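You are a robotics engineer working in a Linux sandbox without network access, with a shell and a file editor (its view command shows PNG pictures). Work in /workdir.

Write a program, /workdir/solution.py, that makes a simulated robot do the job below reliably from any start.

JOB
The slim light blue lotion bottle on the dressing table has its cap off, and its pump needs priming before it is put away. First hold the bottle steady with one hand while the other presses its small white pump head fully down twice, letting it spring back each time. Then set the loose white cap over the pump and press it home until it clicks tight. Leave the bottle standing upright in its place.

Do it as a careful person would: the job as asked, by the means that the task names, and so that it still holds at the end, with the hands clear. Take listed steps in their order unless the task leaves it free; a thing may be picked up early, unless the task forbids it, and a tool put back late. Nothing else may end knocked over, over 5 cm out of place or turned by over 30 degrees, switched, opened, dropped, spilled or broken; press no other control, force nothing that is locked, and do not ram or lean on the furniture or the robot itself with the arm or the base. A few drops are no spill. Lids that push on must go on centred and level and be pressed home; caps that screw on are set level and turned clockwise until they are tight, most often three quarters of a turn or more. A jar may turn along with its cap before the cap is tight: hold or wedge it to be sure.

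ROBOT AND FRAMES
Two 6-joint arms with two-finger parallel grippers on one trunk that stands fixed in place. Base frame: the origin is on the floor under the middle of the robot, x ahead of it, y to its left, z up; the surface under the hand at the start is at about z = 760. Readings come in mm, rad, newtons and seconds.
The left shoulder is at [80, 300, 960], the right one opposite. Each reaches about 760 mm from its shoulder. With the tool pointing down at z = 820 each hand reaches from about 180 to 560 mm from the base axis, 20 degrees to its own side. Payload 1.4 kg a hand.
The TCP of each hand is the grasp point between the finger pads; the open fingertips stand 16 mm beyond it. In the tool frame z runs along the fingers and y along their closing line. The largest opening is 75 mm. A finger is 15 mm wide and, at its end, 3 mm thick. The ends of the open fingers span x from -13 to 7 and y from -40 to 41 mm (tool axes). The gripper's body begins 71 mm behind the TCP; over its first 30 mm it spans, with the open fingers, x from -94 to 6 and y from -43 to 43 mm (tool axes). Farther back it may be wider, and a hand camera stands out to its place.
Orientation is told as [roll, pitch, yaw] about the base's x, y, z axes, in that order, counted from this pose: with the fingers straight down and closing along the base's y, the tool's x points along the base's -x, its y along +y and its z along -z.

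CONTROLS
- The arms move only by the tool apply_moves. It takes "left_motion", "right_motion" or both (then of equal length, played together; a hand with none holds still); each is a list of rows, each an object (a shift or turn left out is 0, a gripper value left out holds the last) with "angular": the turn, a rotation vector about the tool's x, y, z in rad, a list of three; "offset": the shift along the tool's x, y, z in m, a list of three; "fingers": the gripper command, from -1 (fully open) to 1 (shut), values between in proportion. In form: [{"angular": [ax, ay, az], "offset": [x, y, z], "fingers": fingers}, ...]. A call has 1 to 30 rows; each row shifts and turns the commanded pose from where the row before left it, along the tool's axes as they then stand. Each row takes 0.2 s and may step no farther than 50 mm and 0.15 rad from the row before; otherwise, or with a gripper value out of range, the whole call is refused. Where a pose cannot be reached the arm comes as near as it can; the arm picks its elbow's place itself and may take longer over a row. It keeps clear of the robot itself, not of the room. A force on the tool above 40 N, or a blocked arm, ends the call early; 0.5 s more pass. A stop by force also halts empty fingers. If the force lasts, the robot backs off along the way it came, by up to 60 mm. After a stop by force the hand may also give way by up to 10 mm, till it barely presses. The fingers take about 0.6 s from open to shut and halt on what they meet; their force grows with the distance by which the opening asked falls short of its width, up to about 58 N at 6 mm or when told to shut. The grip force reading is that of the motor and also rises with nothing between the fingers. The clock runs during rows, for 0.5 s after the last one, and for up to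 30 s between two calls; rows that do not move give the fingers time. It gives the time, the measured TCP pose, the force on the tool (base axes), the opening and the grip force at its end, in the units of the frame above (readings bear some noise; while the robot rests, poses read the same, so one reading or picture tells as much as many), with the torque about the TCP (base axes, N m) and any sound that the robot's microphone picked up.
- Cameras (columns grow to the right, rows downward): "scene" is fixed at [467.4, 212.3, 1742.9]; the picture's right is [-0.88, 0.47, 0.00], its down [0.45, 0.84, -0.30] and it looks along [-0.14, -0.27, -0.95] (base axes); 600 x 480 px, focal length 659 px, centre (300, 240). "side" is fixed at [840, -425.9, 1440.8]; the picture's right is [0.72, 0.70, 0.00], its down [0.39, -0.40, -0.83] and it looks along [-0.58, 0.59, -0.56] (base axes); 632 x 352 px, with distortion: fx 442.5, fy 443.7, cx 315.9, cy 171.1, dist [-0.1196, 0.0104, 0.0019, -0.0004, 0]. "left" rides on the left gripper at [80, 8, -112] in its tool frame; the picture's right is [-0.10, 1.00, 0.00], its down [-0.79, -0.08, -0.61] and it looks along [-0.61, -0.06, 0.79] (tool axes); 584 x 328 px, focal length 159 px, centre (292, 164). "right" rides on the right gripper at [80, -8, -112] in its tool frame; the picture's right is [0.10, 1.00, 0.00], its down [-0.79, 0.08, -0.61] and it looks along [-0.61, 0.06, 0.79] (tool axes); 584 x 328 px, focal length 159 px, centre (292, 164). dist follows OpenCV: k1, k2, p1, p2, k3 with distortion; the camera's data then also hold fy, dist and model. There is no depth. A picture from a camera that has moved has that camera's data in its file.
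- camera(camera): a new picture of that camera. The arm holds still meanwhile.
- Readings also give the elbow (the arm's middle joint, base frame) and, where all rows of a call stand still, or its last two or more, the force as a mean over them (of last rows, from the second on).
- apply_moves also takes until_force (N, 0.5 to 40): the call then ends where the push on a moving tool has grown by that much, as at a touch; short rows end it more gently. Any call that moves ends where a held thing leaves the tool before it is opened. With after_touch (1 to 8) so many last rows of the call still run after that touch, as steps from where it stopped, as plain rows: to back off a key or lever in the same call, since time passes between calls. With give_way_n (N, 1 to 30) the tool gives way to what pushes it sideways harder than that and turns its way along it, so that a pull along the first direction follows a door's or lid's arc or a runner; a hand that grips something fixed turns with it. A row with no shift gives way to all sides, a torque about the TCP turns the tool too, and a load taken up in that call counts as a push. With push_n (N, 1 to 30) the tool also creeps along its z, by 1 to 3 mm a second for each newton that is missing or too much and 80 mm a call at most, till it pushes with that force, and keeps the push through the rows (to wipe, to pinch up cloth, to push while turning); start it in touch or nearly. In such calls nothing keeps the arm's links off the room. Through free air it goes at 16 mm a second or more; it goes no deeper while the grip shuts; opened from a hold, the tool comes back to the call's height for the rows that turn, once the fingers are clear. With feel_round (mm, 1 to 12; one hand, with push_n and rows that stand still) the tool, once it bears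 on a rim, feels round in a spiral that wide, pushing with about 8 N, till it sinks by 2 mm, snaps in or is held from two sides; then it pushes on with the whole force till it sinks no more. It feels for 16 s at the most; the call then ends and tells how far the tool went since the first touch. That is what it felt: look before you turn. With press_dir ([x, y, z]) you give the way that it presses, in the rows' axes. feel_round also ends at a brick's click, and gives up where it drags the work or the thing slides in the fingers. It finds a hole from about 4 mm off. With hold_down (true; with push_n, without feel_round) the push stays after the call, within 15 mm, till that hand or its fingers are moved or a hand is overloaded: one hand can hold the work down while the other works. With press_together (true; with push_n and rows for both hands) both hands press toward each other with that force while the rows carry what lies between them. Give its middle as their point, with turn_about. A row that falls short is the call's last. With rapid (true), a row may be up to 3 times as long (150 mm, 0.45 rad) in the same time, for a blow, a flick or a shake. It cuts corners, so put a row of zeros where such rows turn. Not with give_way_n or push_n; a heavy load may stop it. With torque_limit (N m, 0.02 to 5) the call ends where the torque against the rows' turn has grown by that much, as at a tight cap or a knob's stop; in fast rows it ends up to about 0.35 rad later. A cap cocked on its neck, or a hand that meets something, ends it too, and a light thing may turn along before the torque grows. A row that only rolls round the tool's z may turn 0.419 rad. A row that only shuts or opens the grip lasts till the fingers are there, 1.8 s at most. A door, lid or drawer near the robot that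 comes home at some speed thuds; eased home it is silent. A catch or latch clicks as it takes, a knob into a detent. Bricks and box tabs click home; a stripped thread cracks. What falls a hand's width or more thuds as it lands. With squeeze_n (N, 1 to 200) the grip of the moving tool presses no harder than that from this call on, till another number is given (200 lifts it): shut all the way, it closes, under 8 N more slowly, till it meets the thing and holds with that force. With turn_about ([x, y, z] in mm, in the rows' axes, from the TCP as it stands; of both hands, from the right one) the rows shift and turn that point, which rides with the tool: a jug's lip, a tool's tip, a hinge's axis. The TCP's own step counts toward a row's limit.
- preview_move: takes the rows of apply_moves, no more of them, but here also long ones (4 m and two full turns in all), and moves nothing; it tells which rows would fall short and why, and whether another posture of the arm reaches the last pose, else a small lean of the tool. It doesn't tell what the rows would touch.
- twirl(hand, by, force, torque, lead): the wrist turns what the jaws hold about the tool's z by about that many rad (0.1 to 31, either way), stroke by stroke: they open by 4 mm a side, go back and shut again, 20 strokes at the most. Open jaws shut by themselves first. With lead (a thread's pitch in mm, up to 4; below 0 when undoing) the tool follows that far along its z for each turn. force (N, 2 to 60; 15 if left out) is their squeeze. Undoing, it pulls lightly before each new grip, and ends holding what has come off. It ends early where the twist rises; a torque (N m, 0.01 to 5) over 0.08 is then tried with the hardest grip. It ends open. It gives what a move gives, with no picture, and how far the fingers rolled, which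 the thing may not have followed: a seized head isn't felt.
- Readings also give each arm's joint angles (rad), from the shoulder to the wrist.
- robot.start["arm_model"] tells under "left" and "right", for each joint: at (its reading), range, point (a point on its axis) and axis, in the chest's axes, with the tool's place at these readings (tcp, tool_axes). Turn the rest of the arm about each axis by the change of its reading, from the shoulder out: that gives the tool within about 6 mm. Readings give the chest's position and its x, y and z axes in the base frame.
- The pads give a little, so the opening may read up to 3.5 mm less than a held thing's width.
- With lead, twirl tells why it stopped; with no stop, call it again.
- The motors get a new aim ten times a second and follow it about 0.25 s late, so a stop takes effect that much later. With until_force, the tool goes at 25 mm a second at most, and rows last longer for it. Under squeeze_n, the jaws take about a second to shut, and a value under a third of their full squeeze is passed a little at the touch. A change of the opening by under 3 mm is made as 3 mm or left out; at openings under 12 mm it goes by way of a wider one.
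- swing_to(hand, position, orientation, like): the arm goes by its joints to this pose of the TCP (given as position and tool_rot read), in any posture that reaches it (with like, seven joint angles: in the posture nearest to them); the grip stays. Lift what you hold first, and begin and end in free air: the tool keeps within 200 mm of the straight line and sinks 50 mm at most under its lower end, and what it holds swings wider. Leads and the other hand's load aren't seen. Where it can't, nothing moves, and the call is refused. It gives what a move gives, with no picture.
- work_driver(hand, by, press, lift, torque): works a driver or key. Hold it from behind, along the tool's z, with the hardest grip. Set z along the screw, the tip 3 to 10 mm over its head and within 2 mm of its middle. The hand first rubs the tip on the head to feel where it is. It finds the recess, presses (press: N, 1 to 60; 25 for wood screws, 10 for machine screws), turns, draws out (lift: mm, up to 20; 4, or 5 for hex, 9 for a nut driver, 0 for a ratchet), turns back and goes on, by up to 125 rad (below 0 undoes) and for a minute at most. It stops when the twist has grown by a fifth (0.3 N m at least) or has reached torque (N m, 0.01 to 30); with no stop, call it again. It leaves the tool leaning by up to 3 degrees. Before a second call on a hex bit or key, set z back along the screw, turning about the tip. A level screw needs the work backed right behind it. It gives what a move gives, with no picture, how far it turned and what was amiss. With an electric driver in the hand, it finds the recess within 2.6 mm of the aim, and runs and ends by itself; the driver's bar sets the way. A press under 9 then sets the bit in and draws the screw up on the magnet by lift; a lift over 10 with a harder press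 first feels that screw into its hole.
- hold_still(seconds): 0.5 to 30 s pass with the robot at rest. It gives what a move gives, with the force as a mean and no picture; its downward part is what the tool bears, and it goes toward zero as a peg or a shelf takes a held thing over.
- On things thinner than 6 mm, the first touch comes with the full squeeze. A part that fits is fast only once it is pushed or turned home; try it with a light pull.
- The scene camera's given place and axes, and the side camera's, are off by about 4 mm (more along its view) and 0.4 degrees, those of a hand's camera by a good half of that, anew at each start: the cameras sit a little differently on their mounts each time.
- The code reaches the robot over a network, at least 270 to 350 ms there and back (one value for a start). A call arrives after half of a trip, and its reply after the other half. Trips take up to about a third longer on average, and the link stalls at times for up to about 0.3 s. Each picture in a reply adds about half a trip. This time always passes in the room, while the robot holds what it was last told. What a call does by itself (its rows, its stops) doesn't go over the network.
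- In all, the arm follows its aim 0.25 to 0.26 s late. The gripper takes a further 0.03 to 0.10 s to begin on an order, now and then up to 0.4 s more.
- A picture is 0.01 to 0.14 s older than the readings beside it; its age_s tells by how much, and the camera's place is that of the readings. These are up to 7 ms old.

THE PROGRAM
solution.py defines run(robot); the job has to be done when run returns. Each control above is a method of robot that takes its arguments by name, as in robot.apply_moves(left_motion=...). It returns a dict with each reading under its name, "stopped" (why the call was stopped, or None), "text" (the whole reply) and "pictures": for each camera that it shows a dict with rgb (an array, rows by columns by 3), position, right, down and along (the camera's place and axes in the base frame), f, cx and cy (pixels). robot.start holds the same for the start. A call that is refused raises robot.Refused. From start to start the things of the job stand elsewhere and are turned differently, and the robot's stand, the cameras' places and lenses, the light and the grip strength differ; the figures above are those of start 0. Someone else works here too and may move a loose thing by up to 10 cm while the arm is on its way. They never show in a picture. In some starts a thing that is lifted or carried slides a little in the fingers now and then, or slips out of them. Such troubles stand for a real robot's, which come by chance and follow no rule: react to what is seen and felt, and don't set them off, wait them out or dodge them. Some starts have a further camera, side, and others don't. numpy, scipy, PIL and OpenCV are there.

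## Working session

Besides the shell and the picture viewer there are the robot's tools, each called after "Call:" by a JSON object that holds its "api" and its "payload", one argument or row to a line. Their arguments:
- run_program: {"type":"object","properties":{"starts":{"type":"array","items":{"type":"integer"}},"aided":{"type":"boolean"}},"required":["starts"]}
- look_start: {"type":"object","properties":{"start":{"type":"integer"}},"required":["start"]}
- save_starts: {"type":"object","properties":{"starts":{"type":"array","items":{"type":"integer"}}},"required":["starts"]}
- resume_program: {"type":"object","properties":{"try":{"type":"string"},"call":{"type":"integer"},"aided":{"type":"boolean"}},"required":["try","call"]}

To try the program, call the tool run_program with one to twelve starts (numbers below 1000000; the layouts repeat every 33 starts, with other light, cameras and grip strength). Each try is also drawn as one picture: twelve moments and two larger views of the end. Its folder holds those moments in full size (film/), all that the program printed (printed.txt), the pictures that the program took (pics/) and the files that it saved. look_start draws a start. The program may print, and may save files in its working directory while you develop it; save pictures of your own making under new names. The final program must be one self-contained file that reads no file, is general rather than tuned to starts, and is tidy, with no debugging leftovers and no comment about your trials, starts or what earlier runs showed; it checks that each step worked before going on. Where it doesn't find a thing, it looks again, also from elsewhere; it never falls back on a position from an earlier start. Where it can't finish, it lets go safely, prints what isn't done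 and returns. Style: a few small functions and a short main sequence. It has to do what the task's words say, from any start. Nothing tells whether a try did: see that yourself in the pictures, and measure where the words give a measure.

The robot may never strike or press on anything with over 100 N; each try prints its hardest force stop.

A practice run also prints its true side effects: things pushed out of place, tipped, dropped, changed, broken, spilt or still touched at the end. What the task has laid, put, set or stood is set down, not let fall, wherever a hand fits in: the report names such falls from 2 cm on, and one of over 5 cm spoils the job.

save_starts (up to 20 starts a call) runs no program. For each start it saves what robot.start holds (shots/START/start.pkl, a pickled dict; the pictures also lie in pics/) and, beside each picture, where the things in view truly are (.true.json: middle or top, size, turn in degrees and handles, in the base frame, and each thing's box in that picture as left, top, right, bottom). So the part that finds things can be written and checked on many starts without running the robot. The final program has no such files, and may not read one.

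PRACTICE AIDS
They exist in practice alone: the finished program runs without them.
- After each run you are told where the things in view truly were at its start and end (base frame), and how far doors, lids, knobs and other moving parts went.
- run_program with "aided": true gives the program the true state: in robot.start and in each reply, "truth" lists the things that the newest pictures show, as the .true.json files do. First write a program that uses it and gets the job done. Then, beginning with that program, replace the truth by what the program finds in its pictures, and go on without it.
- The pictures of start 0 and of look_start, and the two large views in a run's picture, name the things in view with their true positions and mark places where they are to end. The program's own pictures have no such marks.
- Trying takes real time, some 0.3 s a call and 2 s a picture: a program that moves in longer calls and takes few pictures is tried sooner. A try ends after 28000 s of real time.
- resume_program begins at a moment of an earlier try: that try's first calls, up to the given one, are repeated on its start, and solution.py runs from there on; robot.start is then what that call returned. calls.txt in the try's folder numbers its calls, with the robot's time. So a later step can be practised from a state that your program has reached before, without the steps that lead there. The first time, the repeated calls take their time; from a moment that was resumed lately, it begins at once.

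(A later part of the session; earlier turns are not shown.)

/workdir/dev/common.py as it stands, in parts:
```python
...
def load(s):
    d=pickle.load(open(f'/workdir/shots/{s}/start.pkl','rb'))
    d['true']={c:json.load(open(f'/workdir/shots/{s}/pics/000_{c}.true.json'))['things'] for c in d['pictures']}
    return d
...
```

```bash
cd /workdir; ls; ls dev src runs; cat src/a_head.py; cat src/b_vision.py; cat dev/lib0.py
```

```text
dev
pics
runs
shots
solution.py
src
start0
summ.py
dev:
camerr.py
common.py
fit0.py
lib0.py
mont.py
reach.py
t1.py
t2.py
t3.py
t4.py
t5.py
t6.py
t7.py
t8.py
t9.py
zoom.py

runs:
003_start0
004_start1
004_start2
004_start3
005_start2
006_start0
006_start10
007_start0

src:
a_head.py
b_vision.py
"""Prime the pump of the lotion bottle twice, then put its cap on.

Lengths are in mm, forces in N, angles in rad unless named otherwise.
"""
from collections import namedtuple

import cv2
import numpy as np
from scipy import ndimage
from scipy.spatial.transform import Rotation

UP = np.array([0.0, 0.0, 1.0])
TABLE_Z = 760.0


class Trouble(Exception):
    """A step did not work."""


def unit(v):
    return v / np.linalg.norm(v, axis=-1, keepdims=True)


def turn(rotvec):
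    return cv2.Rodrigues(np.asarray(rotvec, float))[0]


def rotvec(matrix):
    return Rotation.from_matrix(matrix).as_rotvec()


def heading(azimuth):
    return np.array([np.cos(azimuth), np.sin(azimuth), 0.0])


def grid(*axes):
    return np.stack(np.meshgrid(*axes, indexing="ij"), -1).reshape(-1, len(axes))


def span(half, step):
    return np.arange(-(half // step), half // step + 1) * step


# ---------------------------------------------------------------- seeing

# A round thing is told by its lines (kind, radius, height, second height or edge rounding,
# 1 if it borders the blue body) and by the solids that hide them (radius, from, to).
Shape = namedtuple("Shape", "middle lines solids")
BOTTLE = Shape(70, [
    ("side", 16.6, 5, 100, 1), ("foot", 16.6, 0, 3.5, 1), ("top", 16.6, 107, 4, 1),
    ("front", 10.6, 107.2, 0, 1), ("side", 10.6, 109, 115, 0), ("side", 7.5, 122, 131, 0),
    ("top", 7.5, 133, 1, 0), ("front", 7.5, 120.4, 0, 0),
    ("ring", 16.6, 83.8, 0, 0), ("ring", 16.6, 80, 0, 0), ("ring", 16.6, 15.4, 0, 0),
], [(15.8, 2, 105.5), (10, 105, 116.5), (6.8, 121, 132)])
CAP = Shape(15, [
    ("side", 12.5, 2, 28, 0), ("foot", 12.5, 0, 0, 0), ("top", 12.5, 30, 1, 0), ("brim", 12.3, 29.8, 0, 0),
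], [(11.5, 1, 29)])
Fit = namedtuple("Fit", "foot axis support")


class View:
    """A picture as brightness and blueness, with the pose of its camera."""

    def __init__(self, picture):
        self.eye = np.array(picture["position"], float)
        self.axes = np.array([picture["right"], picture["down"], picture["along"]], float)
        self.f = picture["f"]
        self.centre = np.array([picture["cx"], picture["cy"]]) - 0.5
        log = np.log(picture["rgb"].astype(np.float32) + 15)
        self.light = log.mean(2)
        over_red, over_green = (tint - np.median(tint) for tint in (log[..., 2] - log[..., i] for i in (0, 1)))
        self.blue = np.minimum(over_red, 3 * over_green + 0.05)

    def project(self, points):
        local = (points - self.eye) @ self.axes.T
        return local[..., :2] / np.maximum(local[..., 2:], 1) * self.f + self.centre

    def shows(self, pixels):
        return ((pixels > 3) & (pixels < np.array(self.light.shape[::-1]) - 4)).all(-1)


def sample(image, pixels):
    return ndimage.map_coordinates(image, [pixels[..., 1], pixels[..., 0]], order=1, mode="nearest")


def line_points(line, eye):
    """Points and outward normals of one line, in a frame whose x-z plane holds the eye."""
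    kind, radius, z, extra, _ = line
    if kind == "side":
        c = min(radius / eye[0], 0.5)
        where = grid([-1, 1], np.linspace(z, extra, int((extra - z) / 2) + 1))
        normals = np.c_[np.full(len(where), c), where[:, 0] * np.sqrt(1 - c * c), np.zeros(len(where))]
        return radius * normals + where[:, 1:] * UP, normals
    outward = -1 if kind == "foot" else 1
    behind = kind in ("top", "foot") and outward * (eye[2] - z) > 0
    angles = np.linspace(-1.3, 1.3, 4 * round(radius / 3.5)) + np.pi * behind
    radial = np.c_[np.cos(angles), np.sin(angles), 0 * angles]
    core = (radius - extra) * radial + (z - outward * extra) * UP
    normals = unit(np.cross(core - eye, np.cross(UP, radial)))
    normals *= np.sign(normals[:, 2:] * outward)
    return core + extra * normals, normals


def outline(view, shape, foot, axis):
    """The visible points of a shape's lines, their normals and the line that each belongs to."""
    height = (view.eye - foot) @ axis
    toward = view.eye - foot - height * axis
    eye = np.array([np.linalg.norm(toward), 0, height])
    frame = np.array([unit(toward), np.cross(axis, unit(toward)), axis])
    parts = [line_points(line, eye) for line in shape.lines]
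    points, normals = (np.vstack(column) for column in zip(*parts))
    owner = np.repeat(np.arange(len(parts)), [len(part[0]) for part in parts])
    rays = points + np.linspace(1, 45, 23)[:, None, None] * unit(eye - points)
    seen = np.ones(len(points), bool)
    for radius, low, high in shape.solids:
        inside = (np.hypot(rays[..., 0], rays[..., 1]) < radius) & (rays[..., 2] > low) & (rays[..., 2] < high)
        seen &= ~inside.any(0)
    return foot + points[seen] @ frame, normals[seen] @ frame, owner[seen]


def blue_contrast(view, points, normals, owner, shifts):
    """For each shift, how much bluer it is within the bottle's outline than around it."""
    colour = np.array([line[4] for line in BOTTLE.lines])[owner]
    blue = cv2.GaussianBlur(np.clip(view.blue, 0, 0.22), (0, 0), 0.7)
    score = np.zeros(len(shifts))
    for pick, weight in (((owner == 0) & (np.arange(len(owner)) % 4 == 0), 0.6), ((owner > 0) & (colour != 0), 0.4)):
        step = 3.5 * normals[pick]
        inner, outer = (view.project(shifts[:, None] + points[pick] + s * step) for s in (-1, 1))
        valid = view.shows(inner) & view.shows(outer)
        gain = (sample(blue, inner) - sample(blue, outer)) * valid
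        score += weight * gain.sum(1) / np.maximum(valid.sum(1), 0.5 * pick.sum() + 1)
    return score / 0.22


def edge_contrast(view, points, normals, owner, shifts):
    """For each shift, how well edges run along the outline, with nothing but plain shades beside it."""
    light = cv2.GaussianBlur(view.light, (0, 0), 0.8)
    dx, dy = (cv2.Sobel(light, cv2.CV_32F, *order, scale=1 / 8) for order in ((1, 0), (0, 1)))
    damp = np.hypot(dx, dy) + 0.012
    across = unit(normals @ view.axes[:2].T)
    pixels = view.project(shifts[:, None] + points)
    dx, dy = sample(dx / damp, pixels), sample(dy / damp, pixels)
    along = np.abs(dx * across[:, 1] - dy * across[:, 0])
    return ((np.abs(dx * across[:, 0] + dy * across[:, 1]) - along) * view.shows(pixels)).mean(1)


def find_edges(view, pixels, across, is_ring, reach):
    """How far from each pixel the nearest strong edge (or thin bright ring) lies, and how clear it is."""
    steps = np.arange(-reach - 1, reach + 1.01, 0.25)
    probes = (pixels[:, None, None] + steps[:, None, None] * across[:, None, None]
              + np.array([[-1], [0], [1]]) * (across[:, ::-1] * [1, -1])[:, None, None])
    light, blue = sample(view.light, probes).mean(2), sample(view.blue, probes).mean(2)

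    def slope(profile, order):
        return ndimage.gaussian_filter1d(profile, 2.4, order=order, mode="nearest") * 4 ** order

    strength = np.where(is_ring[:, None], np.maximum(-slope(light - light.mean(1, keepdims=True), 2), 0),
                        np.hypot(slope(light, 1), 1.5 * slope(blue, 1)))
    before, here, after, steps = strength[:, :-2], strength[:, 1:-1], strength[:, 2:], steps[1:-1]
    peaks = (here >= before) & (here > after) & (np.abs(steps) <= reach)
    best = np.arange(len(pixels)), (peaks * np.sqrt(here) * np.exp(-0.5 * (steps / reach) ** 2)).argmax(1)
    bend = np.minimum(before[best] - 2 * here[best] + after[best], -1e-9)
    offset = steps[best[1]] + np.clip(0.125 * (before[best] - after[best]) / bend, -0.25, 0.25)
    return offset, peaks[best] * here[best] / (here[best] + 0.02)


def refine(view, shape, foot, axis, lean_doubt, reaches=(3, 2, 1.5, 1.5, 1.2)):
    """Fit the place and the lean of a round thing to the edges near its outline."""
    prior_axis, stiffness = axis, np.diag(np.r_[[1 / 30] * 3, [1 / lean_doubt] * 2]) ** 2
    rings = np.array([line[0] == "ring" for line in shape.lines])
    for reach in reaches:
        points, normals, owner = outline(view, shape, foot, axis)
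        pixels, across = view.project(points), unit(normals @ view.axes[:2].T)
        offset, weight = find_edges(view, pixels, across, rings[owner], reach)
        shown = view.shows(pixels)
        middle = foot + shape.middle * axis
        leans = unit(np.cross(axis, [[1, 0, 0], [0, 1, 0]]))
        motions = [*np.eye(3), *(np.cross(lean, points - middle) for lean in leans)]
        slopes = np.stack([((view.project(points + 1e-3 * m) - pixels) * across).sum(1) * 1e3 for m in motions], 1)
        prior, change = np.r_[0, 0, 0, leans @ np.cross(axis, prior_axis)], np.zeros(5)
        for _ in range(8):
            trust = shown * weight / (1 + ((offset - slopes @ change) / max(0.3, reach / 4)) ** 2) / 0.6 ** 2
            change = np.linalg.solve(slopes.T @ (trust[:, None] * slopes) + stiffness,
                                     slopes.T @ (trust * offset) + stiffness @ prior)
        axis = turn(change[3:] @ leans) @ axis
        foot = middle + change[:3] - shape.middle * axis
    agree = shown & (np.abs(offset - slopes @ change) < 0.5) & (weight > 0.3)
    return Fit(foot, axis, agree.sum() / max(shown.sum(), len(shown) / 2))


import numpy as np, cv2, pickle
from scipy.spatial.transform import Rotation as Rot
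np.set_printoptions(precision=1,suppress=True,linewidth=200)
R0=np.diag([-1.,1,-1])
def toolR(az,th): return Rot.from_euler('xyz',[0,-th,az]).as_matrix()@R0
def pose(r,h): return np.array(r[h+'_position'],float),Rot.from_euler('xyz',r[h+'_tool_rot']).as_matrix()@R0
class Arm:
    def __init__(s,robot,h):
        s.robot=robot;s.h=h;s.p,s.R=pose(robot.start,h);s.last=robot.start
    def rows(s,p,R,step=30,ang=0.12):
        rv=Rot.from_matrix(s.R.T@R).as_rotvec()
        n=int(max(1,np.ceil(np.linalg.norm(p-s.p)/step),np.ceil(np.linalg.norm(rv)/ang)))
        out=[];Rk=s.R
        for k in range(n):
            out.append({'offset':list(Rk.T@(p-s.p)/n/1000),'angular':list(rv/n)})
            Rk=Rk@Rot.from_rotvec(rv/n).as_matrix()
        return out
    def go(s,p,R=None,step=30,fingers=None,still=0,**k):
        p=np.array(p,float);R=s.R if R is None else R
        rows=s.rows(p,R,step)+[{} for _ in range(still)]
        if fingers is not None: rows[0]['fingers']=fingers
        r=s.robot.apply_moves(**{s.h+'_motion':rows},**k);s.p,s.R=p,R;s.last=r
        s.show(r);return r
    def show(s,r):
        mp,mR=pose(r,s.h)
        say(s.h,"t",r['t'],'cmd',s.p,'err',mp-s.p,'rot',np.degrees(Rot.from_matrix(mR@s.R.T).as_rotvec()),'F',r[s.h+'_wrist_force'],'w',r[s.h+'_width'],r[s.h+'_grip_force'],r['stopped'],list(r['pictures']))
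def tr(r,n): return [t for t in r['truth'] if t['name']==n][0]
def say(*a):
    with open('log.txt','a') as f: print(*a,file=f)
```

```bash
cd /workdir; cat dev/common.py; cat dev/t7.py; cat dev/t9.py; cat dev/t6.py; cat solution.py | tail -80
```

```text
import pickle,json,glob,numpy as np,cv2
from scipy.spatial.transform import Rotation as Rot
from scipy.optimize import least_squares
def load(s):
    d=pickle.load(open(f'/workdir/shots/{s}/start.pkl','rb'))
    d['true']={c:json.load(open(f'/workdir/shots/{s}/pics/000_{c}.true.json'))['things'] for c in d['pictures']}
    return d
def truth(d,name):
    for c in d['true']:
        for t in d['true'][c]:
            if t['name']==name: return t
def fk(m,q):
    R=np.eye(3);p=np.zeros(3)
    for i in range(7):
        a=np.array(m['axis'][i],float)
        if not a.any(): continue
        Ri=Rot.from_rotvec(a/np.linalg.norm(a)*(q[i]-m['at'][i])).as_matrix()
        c=np.array(m['point'][i])
        p=p+R@(c-Ri@c);R=R@Ri
    return R@np.array(m['tcp'])+p+[0,0,960],R@np.array(m['tool_axes']).T
def toolR(az,th):
    return Rot.from_euler('xyz',[0,-th,az]).as_matrix()@np.diag([-1,1,-1.])
def ik(m,p,R):
    idx=[0,1,3,4,5,6];q0=np.array(m['at']);rg=np.array(m['range'])[idx]
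    def f(x):
        q=q0.copy();q[idx]=x;pp,RR=fk(m,q)
        return np.r_[pp-p,200*Rot.from_matrix(RR@R.T).as_rotvec()]
    r=least_squares(f,q0[idx],bounds=(rg[:,0],rg[:,1]))
    return r.x,np.linalg.norm(r.fun)
import sys,time
exec(open('/workdir/src/a_head.py').read()+open('/workdir/src/b_vision.py').read())
from common import *
np.set_printoptions(precision=2,suppress=True,linewidth=200)
def survey(view,shape,contrast,step):
    out=[]
    sh=grid(span(40,step),span(40,step),[0])
    for c in grid(np.arange(320,720,80),np.arange(-320,321,80),[TABLE_Z]):
        if not view.shows(view.project(c+sh)).any(): continue
        s=contrast(view,*outline(view,shape,c,UP),sh);out.append((s.max(),c+sh[s.argmax()]))
    return sorted(out,key=lambda x:-x[0])
for s in range(40):
    d=load(s);v=View(d['pictures']['scene']);t=time.time();o=[]
    for shape,con,step,n in((BOTTLE,blue_contrast,3,'face lotion bottle'),(CAP,edge_contrast,1.5,'face lotion bottle cap')):
        T=np.array(truth(d,n)['centre'][:2]);r=survey(v,shape,con,step)
        good=[x for x in r if np.linalg.norm(x[1][:2]-T)<20];bad=[x for x in r if np.linalg.norm(x[1][:2]-T)>=20]
        o.append(f"{good[0][0]:.2f} {good[0][1][:2]-T} vs {bad[0][0]:.2f} {bad[0][1][:2].round()}" if good else 'NONE')
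    print(s,' | '.join(o),round(time.time()-t,1))
exec(open('/workdir/src/a_head.py').read()+open('/workdir/src/b_vision.py').read())
from common import *
np.set_printoptions(precision=2,suppress=True,linewidth=200)
R0=np.diag([-1.,1,-1])
def tip(view,guess):
    off=grid(span(9,.25),span(9,.25));g=np.exp(sample(view.light,guess+off))
    lo,hi=np.percentile(g,[4,70]);dark=off[g<(lo+hi)/2]
    top=np.percentile(dark[:,1],1);end=dark[dark[:,1]<top+3]
    return guess+[end[:,0].mean(),top]
for c in('left','right'):
    O=[]
    for s in range(40):
        d=load(s);v=View(d['pictures'][c]);p=np.array(d[c+'_position']);R=Rot.from_euler('xyz',d[c+'_tool_rot']).as_matrix()@R0
        T=p+np.array([[7,-39,16],[7,39,16]])@R.T;g=v.project(T)
        uv=np.array([tip(v,x+[0,3]) for x in g]);O.append((uv-g).ravel())
    O=np.array(O);print(c,O.mean(0),O.std(0),'sep',(O[:,2]-O[:,0]).std(),'dv',(O[:,3]-O[:,1]).std(),abs(O-O.mean(0)).max(0),(v.eye-p)@R)
from common import *
from scipy.spatial import cKDTree
np.set_printoptions(precision=0,suppress=True,linewidth=200)
def cloud(opening):
    P=[]
    for z in np.arange(16,-71,-3):
        far=np.interp(z,[-49,-44,-32,16],[-94,-75,-50,-6]);th=np.interp(z,[-50,16],[24,3])
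        for x in np.linspace(far,8,int((8-far)/4)+2):
            for y in(0,th): P+=[(x,s*(opening/2+y),z) for s in(1,-1)]
    P+=[(x,y,z) for x in np.linspace(-90,6,13) for y in np.linspace(-45,45,12) for z in(-71,-90)]
    for z,r in((-110,30),(-130,30),(-150,45),(-180,50),(-210,50)): P+=[(-44+r*np.cos(a),r*np.sin(a),z) for a in np.arange(0,6.28,.25)]
    P+=[(86+x,y,-120+z) for x,z in((14,0),(-14,0),(0,14),(0,-14)) for y in(-18,0,18)]+[(x,0,-123) for x in range(-10,80,8)]
    return np.array(P)
daz=np.arange(60,181,15);print(daz)
for thh,zh in((65,54),(70,66),(75,78),(80,90)):
    H=cKDTree(cloud(33)@toolR(0,np.radians(thh)).T+[-5,0,zh])
    for nm,op,th,z,sh in(('press',0,15,None,0),('press',0,30,None,0),('press',0,45,None,0),('cap',25,35,133,3),('cap',25,50,133,3),('cap',25,60,133,3)):
        o=[]
        for a in daz:
            R=toolR(np.radians(a),np.radians(th));u=np.array([np.cos(np.radians(a)),np.sin(np.radians(a)),0])
            p=np.array([0,0,129])-R@[5,0,16]-2*u if z is None else np.array([0,0,z])-sh*u
            o.append(H.query(cloud(op)@R.T+p)[0].min())
        print(thh,nm,th,np.array(o))
import numpy as np, cv2, pickle
from scipy.spatial.transform import Rotation as Rot
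np.set_printoptions(precision=1,suppress=True,linewidth=200)
R0=np.diag([-1.,1,-1])
def toolR(az,th): return Rot.from_euler('xyz',[0,-th,az]).as_matrix()@R0
def pose(r,h): return np.array(r[h+'_position'],float),Rot.from_euler('xyz',r[h+'_tool_rot']).as_matrix()@R0
class Arm:
    def __init__(s,robot,h):
        s.robot=robot;s.h=h;s.p,s.R=pose(robot.start,h);s.last=robot.start
    def rows(s,p,R,step=30,ang=0.12):
        rv=Rot.from_matrix(s.R.T@R).as_rotvec()
        n=int(max(1,np.ceil(np.linalg.norm(p-s.p)/step),np.ceil(np.linalg.norm(rv)/ang)))
        out=[];Rk=s.R
        for k in range(n):
            out.append({'offset':list(Rk.T@(p-s.p)/n/1000),'angular':list(rv/n)})
            Rk=Rk@Rot.from_rotvec(rv/n).as_matrix()
        return out
    def go(s,p,R=None,step=30,fingers=None,still=0,**k):
        p=np.array(p,float);R=s.R if R is None else R
        rows=s.rows(p,R,step)+[{} for _ in range(still)]
        if fingers is not None: rows[0]['fingers']=fingers
        r=s.robot.apply_moves(**{s.h+'_motion':rows},**k);s.p,s.R=p,R;s.last=r
        s.show(r);return r
    def show(s,r):
        mp,mR=pose(r,s.h)
        say(s.h,"t",r['t'],'cmd',s.p,'err',mp-s.p,'rot',np.degrees(Rot.from_matrix(mR@s.R.T).as_rotvec()),'F',r[s.h+'_wrist_force'],'w',r[s.h+'_width'],r[s.h+'_grip_force'],r['stopped'],list(r['pictures']))
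def tr(r,n): return [t for t in r['truth'] if t['name']==n][0]
def say(*a):
    with open('log.txt','a') as f: print(*a,file=f)
def run(robot):
    L=Arm(robot,'left');log=[]
    def shot():
        r=robot.camera(camera='scene');log.append(dict(pic=r['pictures']['scene'],pose=pose(L.last,'left')))
    sc=robot.start['pictures']['scene'];c=sc['position']+sc['along']*520
    L.go(L.p+[0,0,120])
    R=toolR(np.radians(-40),np.radians(90));p=c+R[:,2]*70+[60,0,0]
    L.go(p,R,step=20);shot()
    R2=R@Rot.from_euler('z',np.pi/2).as_matrix()
    L.go(p+R2[:,0]*20,R2);shot()
    L.go(p,R);R2=R@Rot.from_euler('z',-np.pi/2).as_matrix()
    L.go(p+R2[:,0]*20,R2);shot()
    L.go(p,R,fingers=1);shot()
    pickle.dump(log,open('log.pkl','wb'))
```

```bash
cd /workdir/dev; timeout 560 python3 t7.py
```

```text
0 0.57 [ 3. -1.] vs 0.26 [332. 335.] | 0.81 [3.5 1. ] vs 0.59 [482.  32.] 1.3
1 0.57 [4. 0.] vs 0.05 [ 320. -261.] | 0.71 [ 5.  -0.5] vs 0.50 [482.  39.] 1.4
2 0.57 [1. 2.] vs 0.09 [ 388. -119.] | 0.68 [2.5 4.5] vs 0.47 [ 402. -150.] 1.4
3 0.55 [-2. -7.] vs 0.06 [646. -24.] | 0.66 [-4. -6.] vs 0.43 [468. -92.] 1.4
4 0.51 [ 13. -12.] vs 0.35 [ 551. -201.] | 0.67 [12.5 -9. ] vs 0.48 [ 554. -201.] 1.4
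5 0.59 [5. 5.] vs 0.08 [385. 359.] | 0.73 [3.5 4. ] vs 0.44 [626. 134.] 1.4
6 0.68 [-1. -2.] vs 0.22 [601.  71.] | 0.77 [-2.5 -2. ] vs 0.49 [607.  72.] 1.5
7 0.67 [-2.  3.] vs 0.13 [548.  41.] | 0.69 [-2.5  3. ] vs 0.52 [575.  21.] 1.5
8 0.64 [ 1. -2.] vs 0.24 [519. -21.] | 0.72 [-1. -3.] vs 0.46 [575.  -4.] 1.5
9 0.66 [-9. -8.] vs 0.35 [519. -41.] | 0.67 [-8.5 -9. ] vs 0.45 [533. -44.] 1.5
10 0.57 [-2.  3.] vs 0.15 [519.  44.] | 0.73 [-1.   2.5] vs 0.53 [527.  15.] 1.5
11 0.56 [3. 0.] vs 0.23 [ 604. -169.] | 0.70 [ 3.5 -1.5] vs 0.46 [ 334. -139.] 1.4
12 0.52 [7. 4.] vs 0.19 [471. -50.] | 0.68 [7. 4.] vs 0.56 [483. -27.] 1.4
13 0.60 [ 2. -4.] vs 0.35 [ 601. -107.] | 0.64 [ 2.  -1.5] vs 0.39 [ 438. -334.] 1.5
14 0.52 [-5.  4.] vs 0.19 [326. 344.] | 0.70 [-5.5  4.5] vs 0.42 [540. -27.] 1.5
15 0.65 [-4.  0.] vs 0.24 [441.  -3.] | 0.66 [-4.  0.] vs 0.52 [421. -21.] 1.5
16 0.66 [-4.  7.] vs 0.21 [519. 101.] | 0.77 [-5.5  7. ] vs 0.53 [570.  88.] 1.5
17 0.49 [ 3. -1.] vs 0.09 [329. 356.] | 0.68 [3.5 0. ] vs 0.54 [536. -78.] 1.5
18 0.64 [ 4. -6.] vs 0.24 [ 447. -121.] | 0.78 [ 2. -6.] vs 0.72 [444. -90.] 1.5
19 0.66 [2. 1.] vs 0.31 [590.  39.] | 0.67 [0.5 1.5] vs 0.44 [612.  30.] 1.5
20 0.46 [-11. -10.] vs 0.13 [361. 299.] | 0.73 [-5.5 -3. ] vs 0.41 [361. 260.] 1.3
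21 0.62 [-3. -3.] vs 0.07 [679.  27.] | 0.73 [-7.  -3.5] vs 0.58 [452. -83.] 1.5
22 0.61 [-1.  3.] vs 0.27 [403. -39.] | 0.64 [-4.   4.5] vs 0.41 [342. 311.] 1.5
23 0.58 [-2. -5.] vs 0.11 [364.  39.] | 0.66 [-5.5 -3.5] vs 0.48 [442. 250.] 1.5
24 0.67 [-5.  3.] vs 0.16 [524. -18.] | 0.69 [-7.   1.5] vs 0.60 [516.   9.] 1.5
25 0.54 [-6. -1.] vs 0.23 [441.   0.] | 0.63 [-8.5 -1.5] vs 0.43 [442.  -2.] 1.5
26 0.56 [-2. -9.] vs 0.34 [519. 261.] | 0.65 [-2.5 -6. ] vs 0.49 [504. 231.] 1.4
27 0.68 [6. 7.] vs 0.06 [344. 261.] | 0.75 [5. 6.] vs 0.47 [608.  33.] 1.5
28 0.50 [ 6. -7.] vs 0.22 [ 356. -136.] | 0.77 [ 7. -6.] vs 0.47 [ 384. -126.] 1.5
29 0.60 [-2. -2.] vs 0.20 [418. -36.] | 0.69 [-7.  -1.5] vs 0.56 [428. -60.] 1.5
30 0.44 [ 3. -8.] vs 0.17 [ 584. -201.] | 0.65 [ 3.5 -6. ] vs 0.41 [ 560. -163.] 1.4
31 0.64 [-10.  -3.] vs 0.06 [587. 347.] | 0.72 [-13.   -3.5] vs 0.56 [294.  50.] 1.5
32 0.64 [5. 6.] vs 0.09 [649. -12.] | 0.70 [4.  7.5] vs 0.49 [556.   6.] 1.5
33 0.69 [-3. -1.] vs 0.22 [474.  18.] | 0.72 [-5.5 -0.5] vs 0.43 [489.  39.] 1.5
34 0.62 [10.  0.] vs 0.08 [ 655. -323.] | 0.67 [ 9.5 -0.5] vs 0.43 [ 452. -292.] 1.5
35 0.53 [-2.  2.] vs 0.19 [ 359. -116.] | 0.75 [1. 3.] vs 0.49 [ 358. -145.] 1.3
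36 0.72 [-2. -1.] vs 0.29 [450. -92.] | 0.70 [-4.  -1.5] vs 0.67 [436. -68.] 1.4
37 0.60 [ 4. -3.] vs 0.18 [ 536. -204.] | 0.79 [ 2. -3.] vs 0.57 [ 551. -181.] 1.4
38 0.65 [-4.  5.] vs 0.09 [607. 104.] | 0.76 [-4.  4.] vs 0.47 [634. 140.] 1.5
39 0.72 [ 2. -8.] vs 0.17 [542.  39.] | 0.77 [-1.  -9.5] vs 0.52 [ 427. -268.] 1.4
```

View /workdir/start0/pics/000_scene.png

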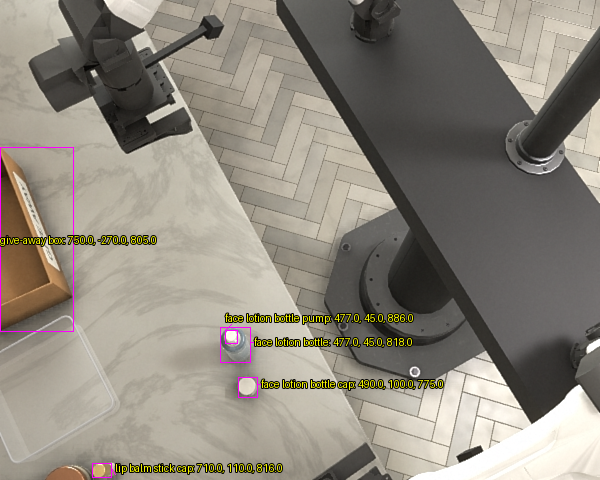

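View /workdir/runs/007_start0/film.png

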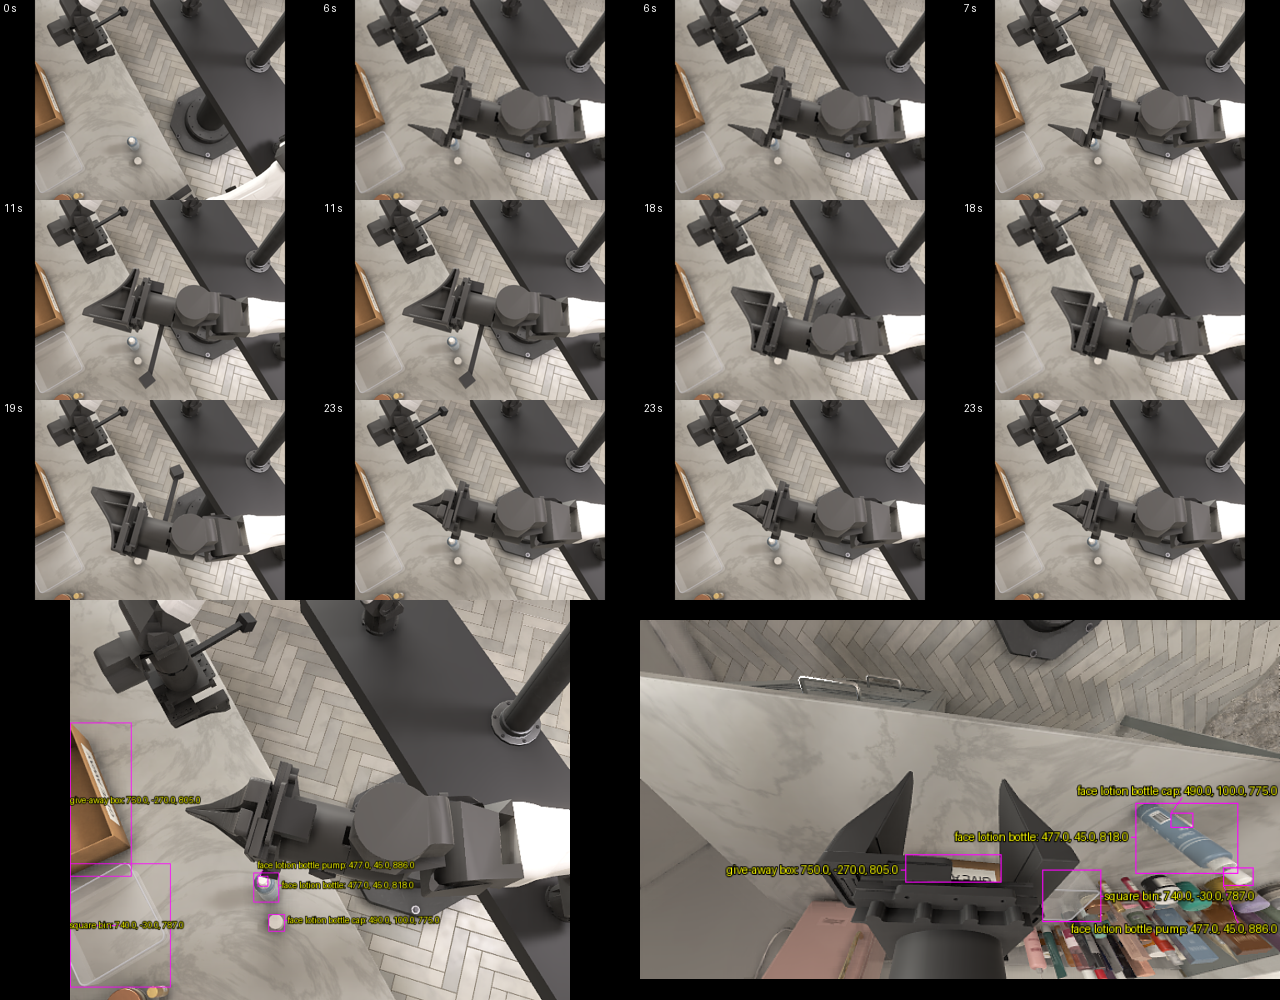

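```bash
cd /workdir/dev; python3 -c "
from common import *
np.set_printoptions(precision=3,suppress=True,linewidth=200)
d=load(0);print(d.keys())
for k,v in d['arm_model']['left'].items(): print(k,np.array(v))
print(d['text'][:1500])
"; ls ../runs/004_start1 ../runs/004_start1/pics ../runs/006_start0; cat ../runs/006_start0/log.txt | head -60
```

```text
dict_keys(['stopped', 'text', 't', 'left_position', 'left_tool_rot', 'left_wrist_force', 'left_ft_torque', 'left_width', 'left_grip_force', 'left_joint angles', 'left_elbow', 'right_position', 'right_tool_rot', 'right_wrist_force', 'right_ft_torque', 'right_width', 'right_grip_force', 'right_joint angles', 'right_elbow', 'chest position', 'chest axes', 'pictures', 'arm_model', 'true'])
at [-0.005  0.467  0.     1.627  1.049  1.563 -0.005]
range [[-2.583  3.019]
 [-1.536  2.059]
 [ 0.     0.   ]
 [ 0.035  3.054]
 [-1.536  1.536]
 [ 0.035  3.107]
 [-2.059  2.059]]
point [[ 60.  300.  -40.9]
 [ 80.  300.1   0. ]
 [ 80.  300.1   0. ]
 [198.9 300.7 235.7]
 [441.1 302.  165.2]
 [480.5 302.2  91.1]
 [440.9 301.7  55.9]]
axis [[ 0.     0.    -1.   ]
 [-0.005  1.     0.   ]
 [ 0.     0.     0.   ]
 [-0.005  1.     0.   ]
 [-0.005  1.     0.   ]
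 [ 1.     0.005 -0.002]
 [ 0.002  0.008  1.   ]]
slides [False False False False False False False]
tcp [396.6 300.7 -75. ]
tool_axes [[-1.    -0.     0.002]
 [-0.     1.    -0.008]
 [-0.002 -0.008 -1.   ]]
t: 0.0
left_position: [396.5, 300.6, 884.9]
left_tool_rot: [-0.007, 0.002, 0.0]
left_wrist_force: [-0.4, 0.1, 0.2]
left_ft_torque: [0.0, -0.01, 0.0]
left_width: 75.0
left_grip_force: 0.0
left_joint angles: [-0.005, 0.468, 0.0, 1.627, 1.049, 1.564, -0.005]
left_elbow: [199.0, 301.0, 1196.1]
right_position: [399.1, -299.2, 884.4]
right_tool_rot: [-0.007, -0.007, 0.01]
right_wrist_force: [-0.2, 0.5, -1.1]
right_ft_torque: [0.01, -0.02, -0.01]
right_width: 75.0
right_grip_force: 0.0
right_joint angles: [0.005, 0.468, 0.0, 1.627, 1.038, 1.578, -0.005]
right_elbow: [199.1, -299.1, 1196.1]
chest position: [0.1, 0.1, 959.9]
chest axes: [[1.0, 0.0, 0.0], [0.0, 1.0, 0.0], [0.0, 0.0, 1.0]]
../runs/004_start1:
calls.txt
film
film.png
log.pkl
pics
printed.txt
solution.py

../runs/004_start1/pics:
000_left.json
000_left.png
000_right.json
000_right.png
000_scene.json
000_scene.png
000_side.json
000_side.png
003_right.json
003_right.png
006_right.json
006_right.png
012_left.json
012_left.png
014_left.json
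014_left.png
017_left.json
017_left.png
020_left.json
020_left.png

../runs/006_start0:
calls.txt
film
film.png
log.pkl
log.txt
pics
printed.txt
solution.py
left t 1.3 cmd [356.5 300.6 964.9] err [-0.6 -1.  -5.1] rot [-0.1  0.8  0. ] F [0.0, -0.1, -3.0] w 75.0 0.1 None []
left t 4.1 cmd [490.  60. 990.] err [-3.2  2.5  2.1] rot [-0.4  0.5  0.3] F [-8.9, 5.2, -4.7] w 0.0 43.0 None []
left t 5.9 cmd [490.7  87.  968.6] err [ 1.3  1.8 -4.7] rot [ 0.7  0.6 -0.2] F [4.6, -1.9, 1.9] w 0.0 43.5 None []
left t 7.5 cmd [487.5  90.5 970.8] err [ 0.6 -0.  -4.5] rot [ 0.5  0.3 -0.2] F [5.2, -1.9, 1.1] w 0.0 43.3 None []
left t 9.2 cmd [485.3  90.  969.4] err [ 0.8  0.6 -4.4] rot [ 0.2  0.5 -0.1] F [5.4, -1.7, 1.4] w 0.0 43.5 None []
left t 10.8 cmd [483.7  89.5 969.4] err [-0.3  1.2 -5.1] rot [ 0.3  0.5 -0.2] F [-1.4, 0.4, -2.2] w 0.0 43.3 None []
left t 12.6 cmd [517.7  73.5 992.5] err [-0.4  1.4  3.3] rot [-0.6 -0.3  0.4] F [-3.6, 2.0, -1.2] w 0.0 43.2 None []
left t 14.2 cmd [530.4  66.8 990.2] err [-1.2  1.1  4.1] rot [-0.3 -0.1  0.2] F [-4.4, 3.0, -2.0] w 0.0 43.1 None []
left t 15.8 cmd [528.9  61.9 990.7] err [0.1 0.7 1.1] rot [-0.2 -0.   0.1] F [2.0, -1.1, 2.0] w 0.0 43.3 None []
left t 17.5 cmd [528.7  60.  990.5] err [-0.1  1.8  1.3] rot [-0.3 -0.   0.1] F [1.0, -0.6, 1.0] w 0.0 43.1 None []
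left t 19.1 cmd [ 509.2   71.  1007.2] err [ 2.  -0.9 -5.8] rot [0.1 0.  0.1] F [5.6, -3.0, 1.9] w 0.0 43.5 None []
left t 20.7 cmd [ 514.5   64.6 1012.7] err [-0.3  1.6  3.6] rot [-0.3 -0.4  0.1] F [0.2, 1.2, 0.5] w 0.0 43.7 None []
left t 22.3 cmd [ 514.6   65.4 1009.8] err [-0.   0.8  0.5] rot [ 0.2 -0.1  0.1] F [2.0, -0.6, 1.7] w 0.0 43.5 None []
left t 23.9 cmd [ 515.1   66.9 1006.5] err [-0.8  0.3  0.6] rot [ 0.1 -0.4  0.4] F [-4.1, 1.4, -3.6] w 0.0 43.3 None []
left t 25.8 cmd [485.4  65.4 961.5] err [-1.1 -1.9 -7.5] rot [0.1 1.  0. ] F [5.3, -2.8, 0.6] w 0.0 43.6 None []
left t 27.4 cmd [484.7  62.7 966.1] err [-0.8 -1.  -7.4] rot [0.2 0.9 0.2] F [4.5, -1.9, 0.8] w 0.0 43.3 None []
left t 29.0 cmd [487.4  64.7 964.2] err [-2.2 -1.  -5.2] rot [0.2 0.6 0.1] F [-0.5, 0.5, -1.7] w 0.0 43.2 None []
left t 30.7 cmd [489.1  65.2 964. ] err [-0.5 -0.7  1.8] rot [ 0.1 -0.3  0.1] F [0.0, -0.7, 0.7] w 0.0 43.5 None []
left t 32.5 cmd [490.  60. 990.] err [ 0.8 -0.3 -3.2] rot [ 0.4  0.4 -0.2] F [6.2, -3.7, 1.9] w 0.0 43.4 None []
left t 34.1 cmd [ 498.    52.8 1003.5] err [-2.2  2.2 -5.2] rot [ 0.5  0.7 -0.3] F [-2.0, 1.2, -1.4] w 0.0 43.7 None []
left t 35.7 cmd [ 497.2   56.8 1010.8] err [-1.1  0.6 -9. ] rot [0.7 0.9 0.2] F [0.9, -0.9, -2.9] w 0.0 43.6 None []
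left t 37.3 cmd [ 502.5   56.5 1008.8] err [-3.7 -0.1 -2.6] rot [ 0.4  0.5 -0.1] F [-3.8, 0.9, -1.8] w 0.0 43.4 None []
left t 38.9 cmd [ 502.6   56.5 1007.3] err [-0.8 -0.9  2.5] rot [-0.3 -0.1 -0.2] F [-0.1, 0.0, 0.1] w 0.0 43.3 None []
left t 41.2 cmd [510.4  73.6 981.9] err [-1.5  1.7  2.7] rot [ 0.2 -0.2  0.5] F [-5.5, 3.0, -0.9] w 0.0 42.9 None []
left t 42.8 cmd [502.9  77.1 976.9] err [-0.3  1.1 -7.8] rot [0.8 1.1 0.2] F [5.7, -3.2, 0.3] w 0.0 43.7 None []
left t 44.4 cmd [501.7  78.  976.3] err [-0.3  0.4 -4.5] rot [0.6 0.8 0.4] F [2.5, -2.0, -0.6] w 0.0 43.6 None []
left t 46.0 cmd [501.7  75.7 974.1] err [-0.7  1.2 -2.4] rot [0.1 0.7 0.2] F [-0.2, 0.1, -0.1] w 0.0 43.4 None []
left t 48.0 cmd [ 507.1   47.7 1006.1] err [ 0.9  0.3 -4.3] rot [0.2 1.  0.2] F [4.4, -2.0, 1.7] w 0.0 42.9 None []
left t 49.6 cmd [512.1  44.2 999.8] err [0.3 1.1 4. ] rot [-0.1 -0.2 -0.2] F [0.7, 1.7, 0.5] w 0.0 43.2 None []
left t 51.2 cmd [508.6  44.6 993.4] err [0.8 0.7 0.7] rot [ 0.1 -0.3 -0.2] F [2.9, -0.8, 0.7] w 0.0 43.4 None []
left t 52.8 cmd [507.3  45.1 994.8] err [-0.5  1.2  0.7] rot [ 0.1 -0.1 -0.1] F [-3.9, 2.3, -2.4] w 0.0 43.2 None []
left t 54.7 cmd [481.6  68.5 982.9] err [ 2.1  0.1 -3.9] rot [ 0.2  0.5 -0.2] F [3.8, -1.9, 0.4] w 0.0 43.6 None []
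left t 56.3 cmd [471.6  73.5 979.4] err [ 1.8 -0.2 -3.1] rot [ 0.6  0.6 -0.3] F [3.3, -1.1, 0.5] w 0.0 42.9 None []
left t 57.9 cmd [473.   74.  976.6] err [-0.9  1.1 -2.1] rot [-0.1  0.4 -0.2] F [-1.7, 2.1, -2.1] w 0.0 43.3 None []
left t 59.5 cmd [471.5  74.1 973.5] err [ 1.5 -0.5  2.4] rot [ 0. -0. -0.] F [2.0, -0.7, 1.2] w 0.0 43.3 None []
left t 61.4 cmd [520. 190. 990.] err [-2.  -0.8  0.8] rot [ 0.1 -0.1  0.3] F [-7.4, 1.7, -3.5] w 0.0 43.2 None []
left t 63.6 cmd [520. 190. 800.] err [1.3 0.8 6.9] rot [ 0.  -0.3  0.3] F [-2.5, -0.7, 2.4] w 0.0 43.4 None []
left t 64.6 cmd [520. 190. 770.] err [1.2 0.9 4.5] rot [0.1 0.  0.3] F [-3.7, 0.6, 2.6] w 0.0 43.6 None []
left t 66.5 cmd [517.6 190.6 761. ] err [ 4.4 -0.3 10.7] rot [-0.  -0.7  0.3] F [-1.3, -0.4, 5.5] w 0.0 44.0 None []
left t 68.3 cmd [515.2 191.3 752. ] err [ 7.  -0.8 19.1] rot [-0.3 -1.4  0.3] F [-6.4, 1.8, 11.0] w 0.0 43.3 None []
left t 70.1 cmd [512.8 191.9 743. ] err [ 9.6 -1.9 27.3] rot [-0.7 -2.2  0.2] F [-12.1, 2.6, 17.0] w 0.0 43.2 None []
left t 71.9 cmd [510.3 192.6 734. ] err [13.3 -3.5 35.7] rot [-1.3 -3.2 -0.2] F [-14.8, 3.9, 21.8] w 0.0 43.4 None []
left t 73.3 cmd [507.9 193.2 725. ] err [20.7 -3.3 45.7] rot [-2.1 -4.9 -0.3] F [-2.4, 0.7, 1.6] w 0.0 0.0 stopped in row 3 (left hand): the force on the tool passed its limit at 42 N (the readings are from after the stop); the commanded pose is now the measured one []
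left t 75.1 cmd [505.5 193.9 716. ] err [24.1 -4.8 54.7] rot [-2.2 -5.6 -0.3] F [-2.2, 1.7, 4.8] w 0.0 0.1 None []
left t 77.0 cmd [505.5 201.9 716. ] err [ 24.3 -10.   54.4] rot [-2.4 -6.  -0.4] F [-1.3, -0.4, 4.4] w 0.0 0.0 None []
left t 78.8 cmd [505.5 185.9 716. ] err [24.2  1.6 54.7] rot [-1.6 -6.2  0.6] F [-4.5, 3.4, 6.1] w 0.1 0.2 None []
left t 80.6 cmd [505.5 201.9 716. ] err [25.3 -7.6 54.8] rot [-2.1 -6.  -0.1] F [-1.0, -0.8, 3.8] w 0.0 0.1 None []
left t 82.4 cmd [505.5 185.9 716. ] err [25.   3.4 54.7] rot [-1.3 -6.3  0.9] F [-4.6, 4.4, 6.0] w 0.1 0.2 None []
left t 83.8 cmd [520. 190. 800.] err [10.9 -2.5 39.4] rot [-1.6 -4.1  0. ] F [-0.6, -0.4, -1.6] w 0.0 0.0 None []
left t 86.4 cmd [356.5 300.6 964.9] err [ 0.8  2.1 26.8] rot [-2.3 -4.6 -0.4] F [-5.4, -1.0, -2.3] w 0.0 0.1 None []
right t 87.8 cmd [ 359.1 -299.2  964.4] err [-0.7 -0.6 -4.8] rot [-0.   0.8  0. ] F [0.0, -0.5, -3.6] w 75.0 0.0 None []
right t 90.8 cmd [490. -60. 990.] err [ 0.4 -0.7  4.7] rot [ 0.4  0.  -0.5] F [-9.0, -6.5, -5.3] w 0.0 39.1 None []
right t 92.7 cmd [482.3 -61.4 967.7] err [1.1 0.1 5.8] rot [ 0.8 -0.5 -0.5] F [1.7, 0.7, 1.2] w 0.0 38.9 None []
right t 94.3 cmd [485.6 -67.8 978.6] err [-1.6  2.7 -1.8] rot [-0.2  0.4 -0. ] F [-0.6, 0.4, -1.0] w 0.0 38.8 None []
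right t 95.9 cmd [483.6 -67.8 974.8] err [-1.1  1.6 -5.4] rot [-0.6  0.8  0. ] F [6.3, 4.2, 2.3] w 0.0 39.3 None []
right t 97.5 cmd [484.6 -69.1 974.4] err [-1.4  1.5 -5.2] rot [-0.4  0.8  0.4] F [-2.4, -1.2, -2.3] w 0.0 39.2 None []
right t 99.3 cmd [469.5 -32.9 969.3] err [ 1.1 -2.1 -4.9] rot [-0.9  0.6  0.1] F [4.0, 3.1, 0.9] w 0.0 39.0 None []
right t 101.0 cmd [467.6 -33.7 965.3] err [-0.5 -1.6 -5.3] rot [-0.4  0.7 -0.1] F [5.1, 2.9, 1.3] w 0.0 39.1 None []
right t 102.6 cmd [464.1 -35.9 966.4] err [-0.3 -1.6 -5.6] rot [-0.4  0.8  0.2] F [6.3, 2.5, 1.3] w 0.0 38.0 None []
right t 104.2 cmd [465.  -35.4 963.5] err [-0.3 -1.4 -4.6] rot [-0.4  0.8  0.3] F [4.0, 2.7, 0.2] w 0.0 39.4 None []
```

```bash
cd /workdir; python3 dev/mont.py /tmp/m.png 2 1 runs/004_start1/pics/*.png; cat dev/mont.py
```

```text
import sys,cv2,numpy as np,glob,os
# usage: mont.py out cols scale files... ; hand pictures are turned upright
out,cols,sc=sys.argv[1],int(sys.argv[2]),float(sys.argv[3]);ims=[]
for f in sys.argv[4:]:
    crop=None
    if ':' in f: f,c=f.split(':');crop=list(map(int,c.split(',')))
    im=cv2.imread(f)
    if crop: im=im[crop[1]:crop[3],crop[0]:crop[2]]
    if 'left' in os.path.basename(f) or 'right' in os.path.basename(f): im=im[::-1,::-1]
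    im=cv2.resize(im,None,fx=sc,fy=sc,interpolation=cv2.INTER_CUBIC)
    cv2.putText(im,os.path.basename(f)[:-4],(3,14),0,0.5,(0,255,255),1);ims.append(im)
H=max(i.shape[0] for i in ims);W=max(i.shape[1] for i in ims)
M=np.zeros((H*((len(ims)+cols-1)//cols),W*cols,3),np.uint8)
for k,i in enumerate(ims): M[k//cols*H:k//cols*H+i.shape[0],k%cols*W:k%cols*W+i.shape[1]]=i
cv2.imwrite(out,M)
```

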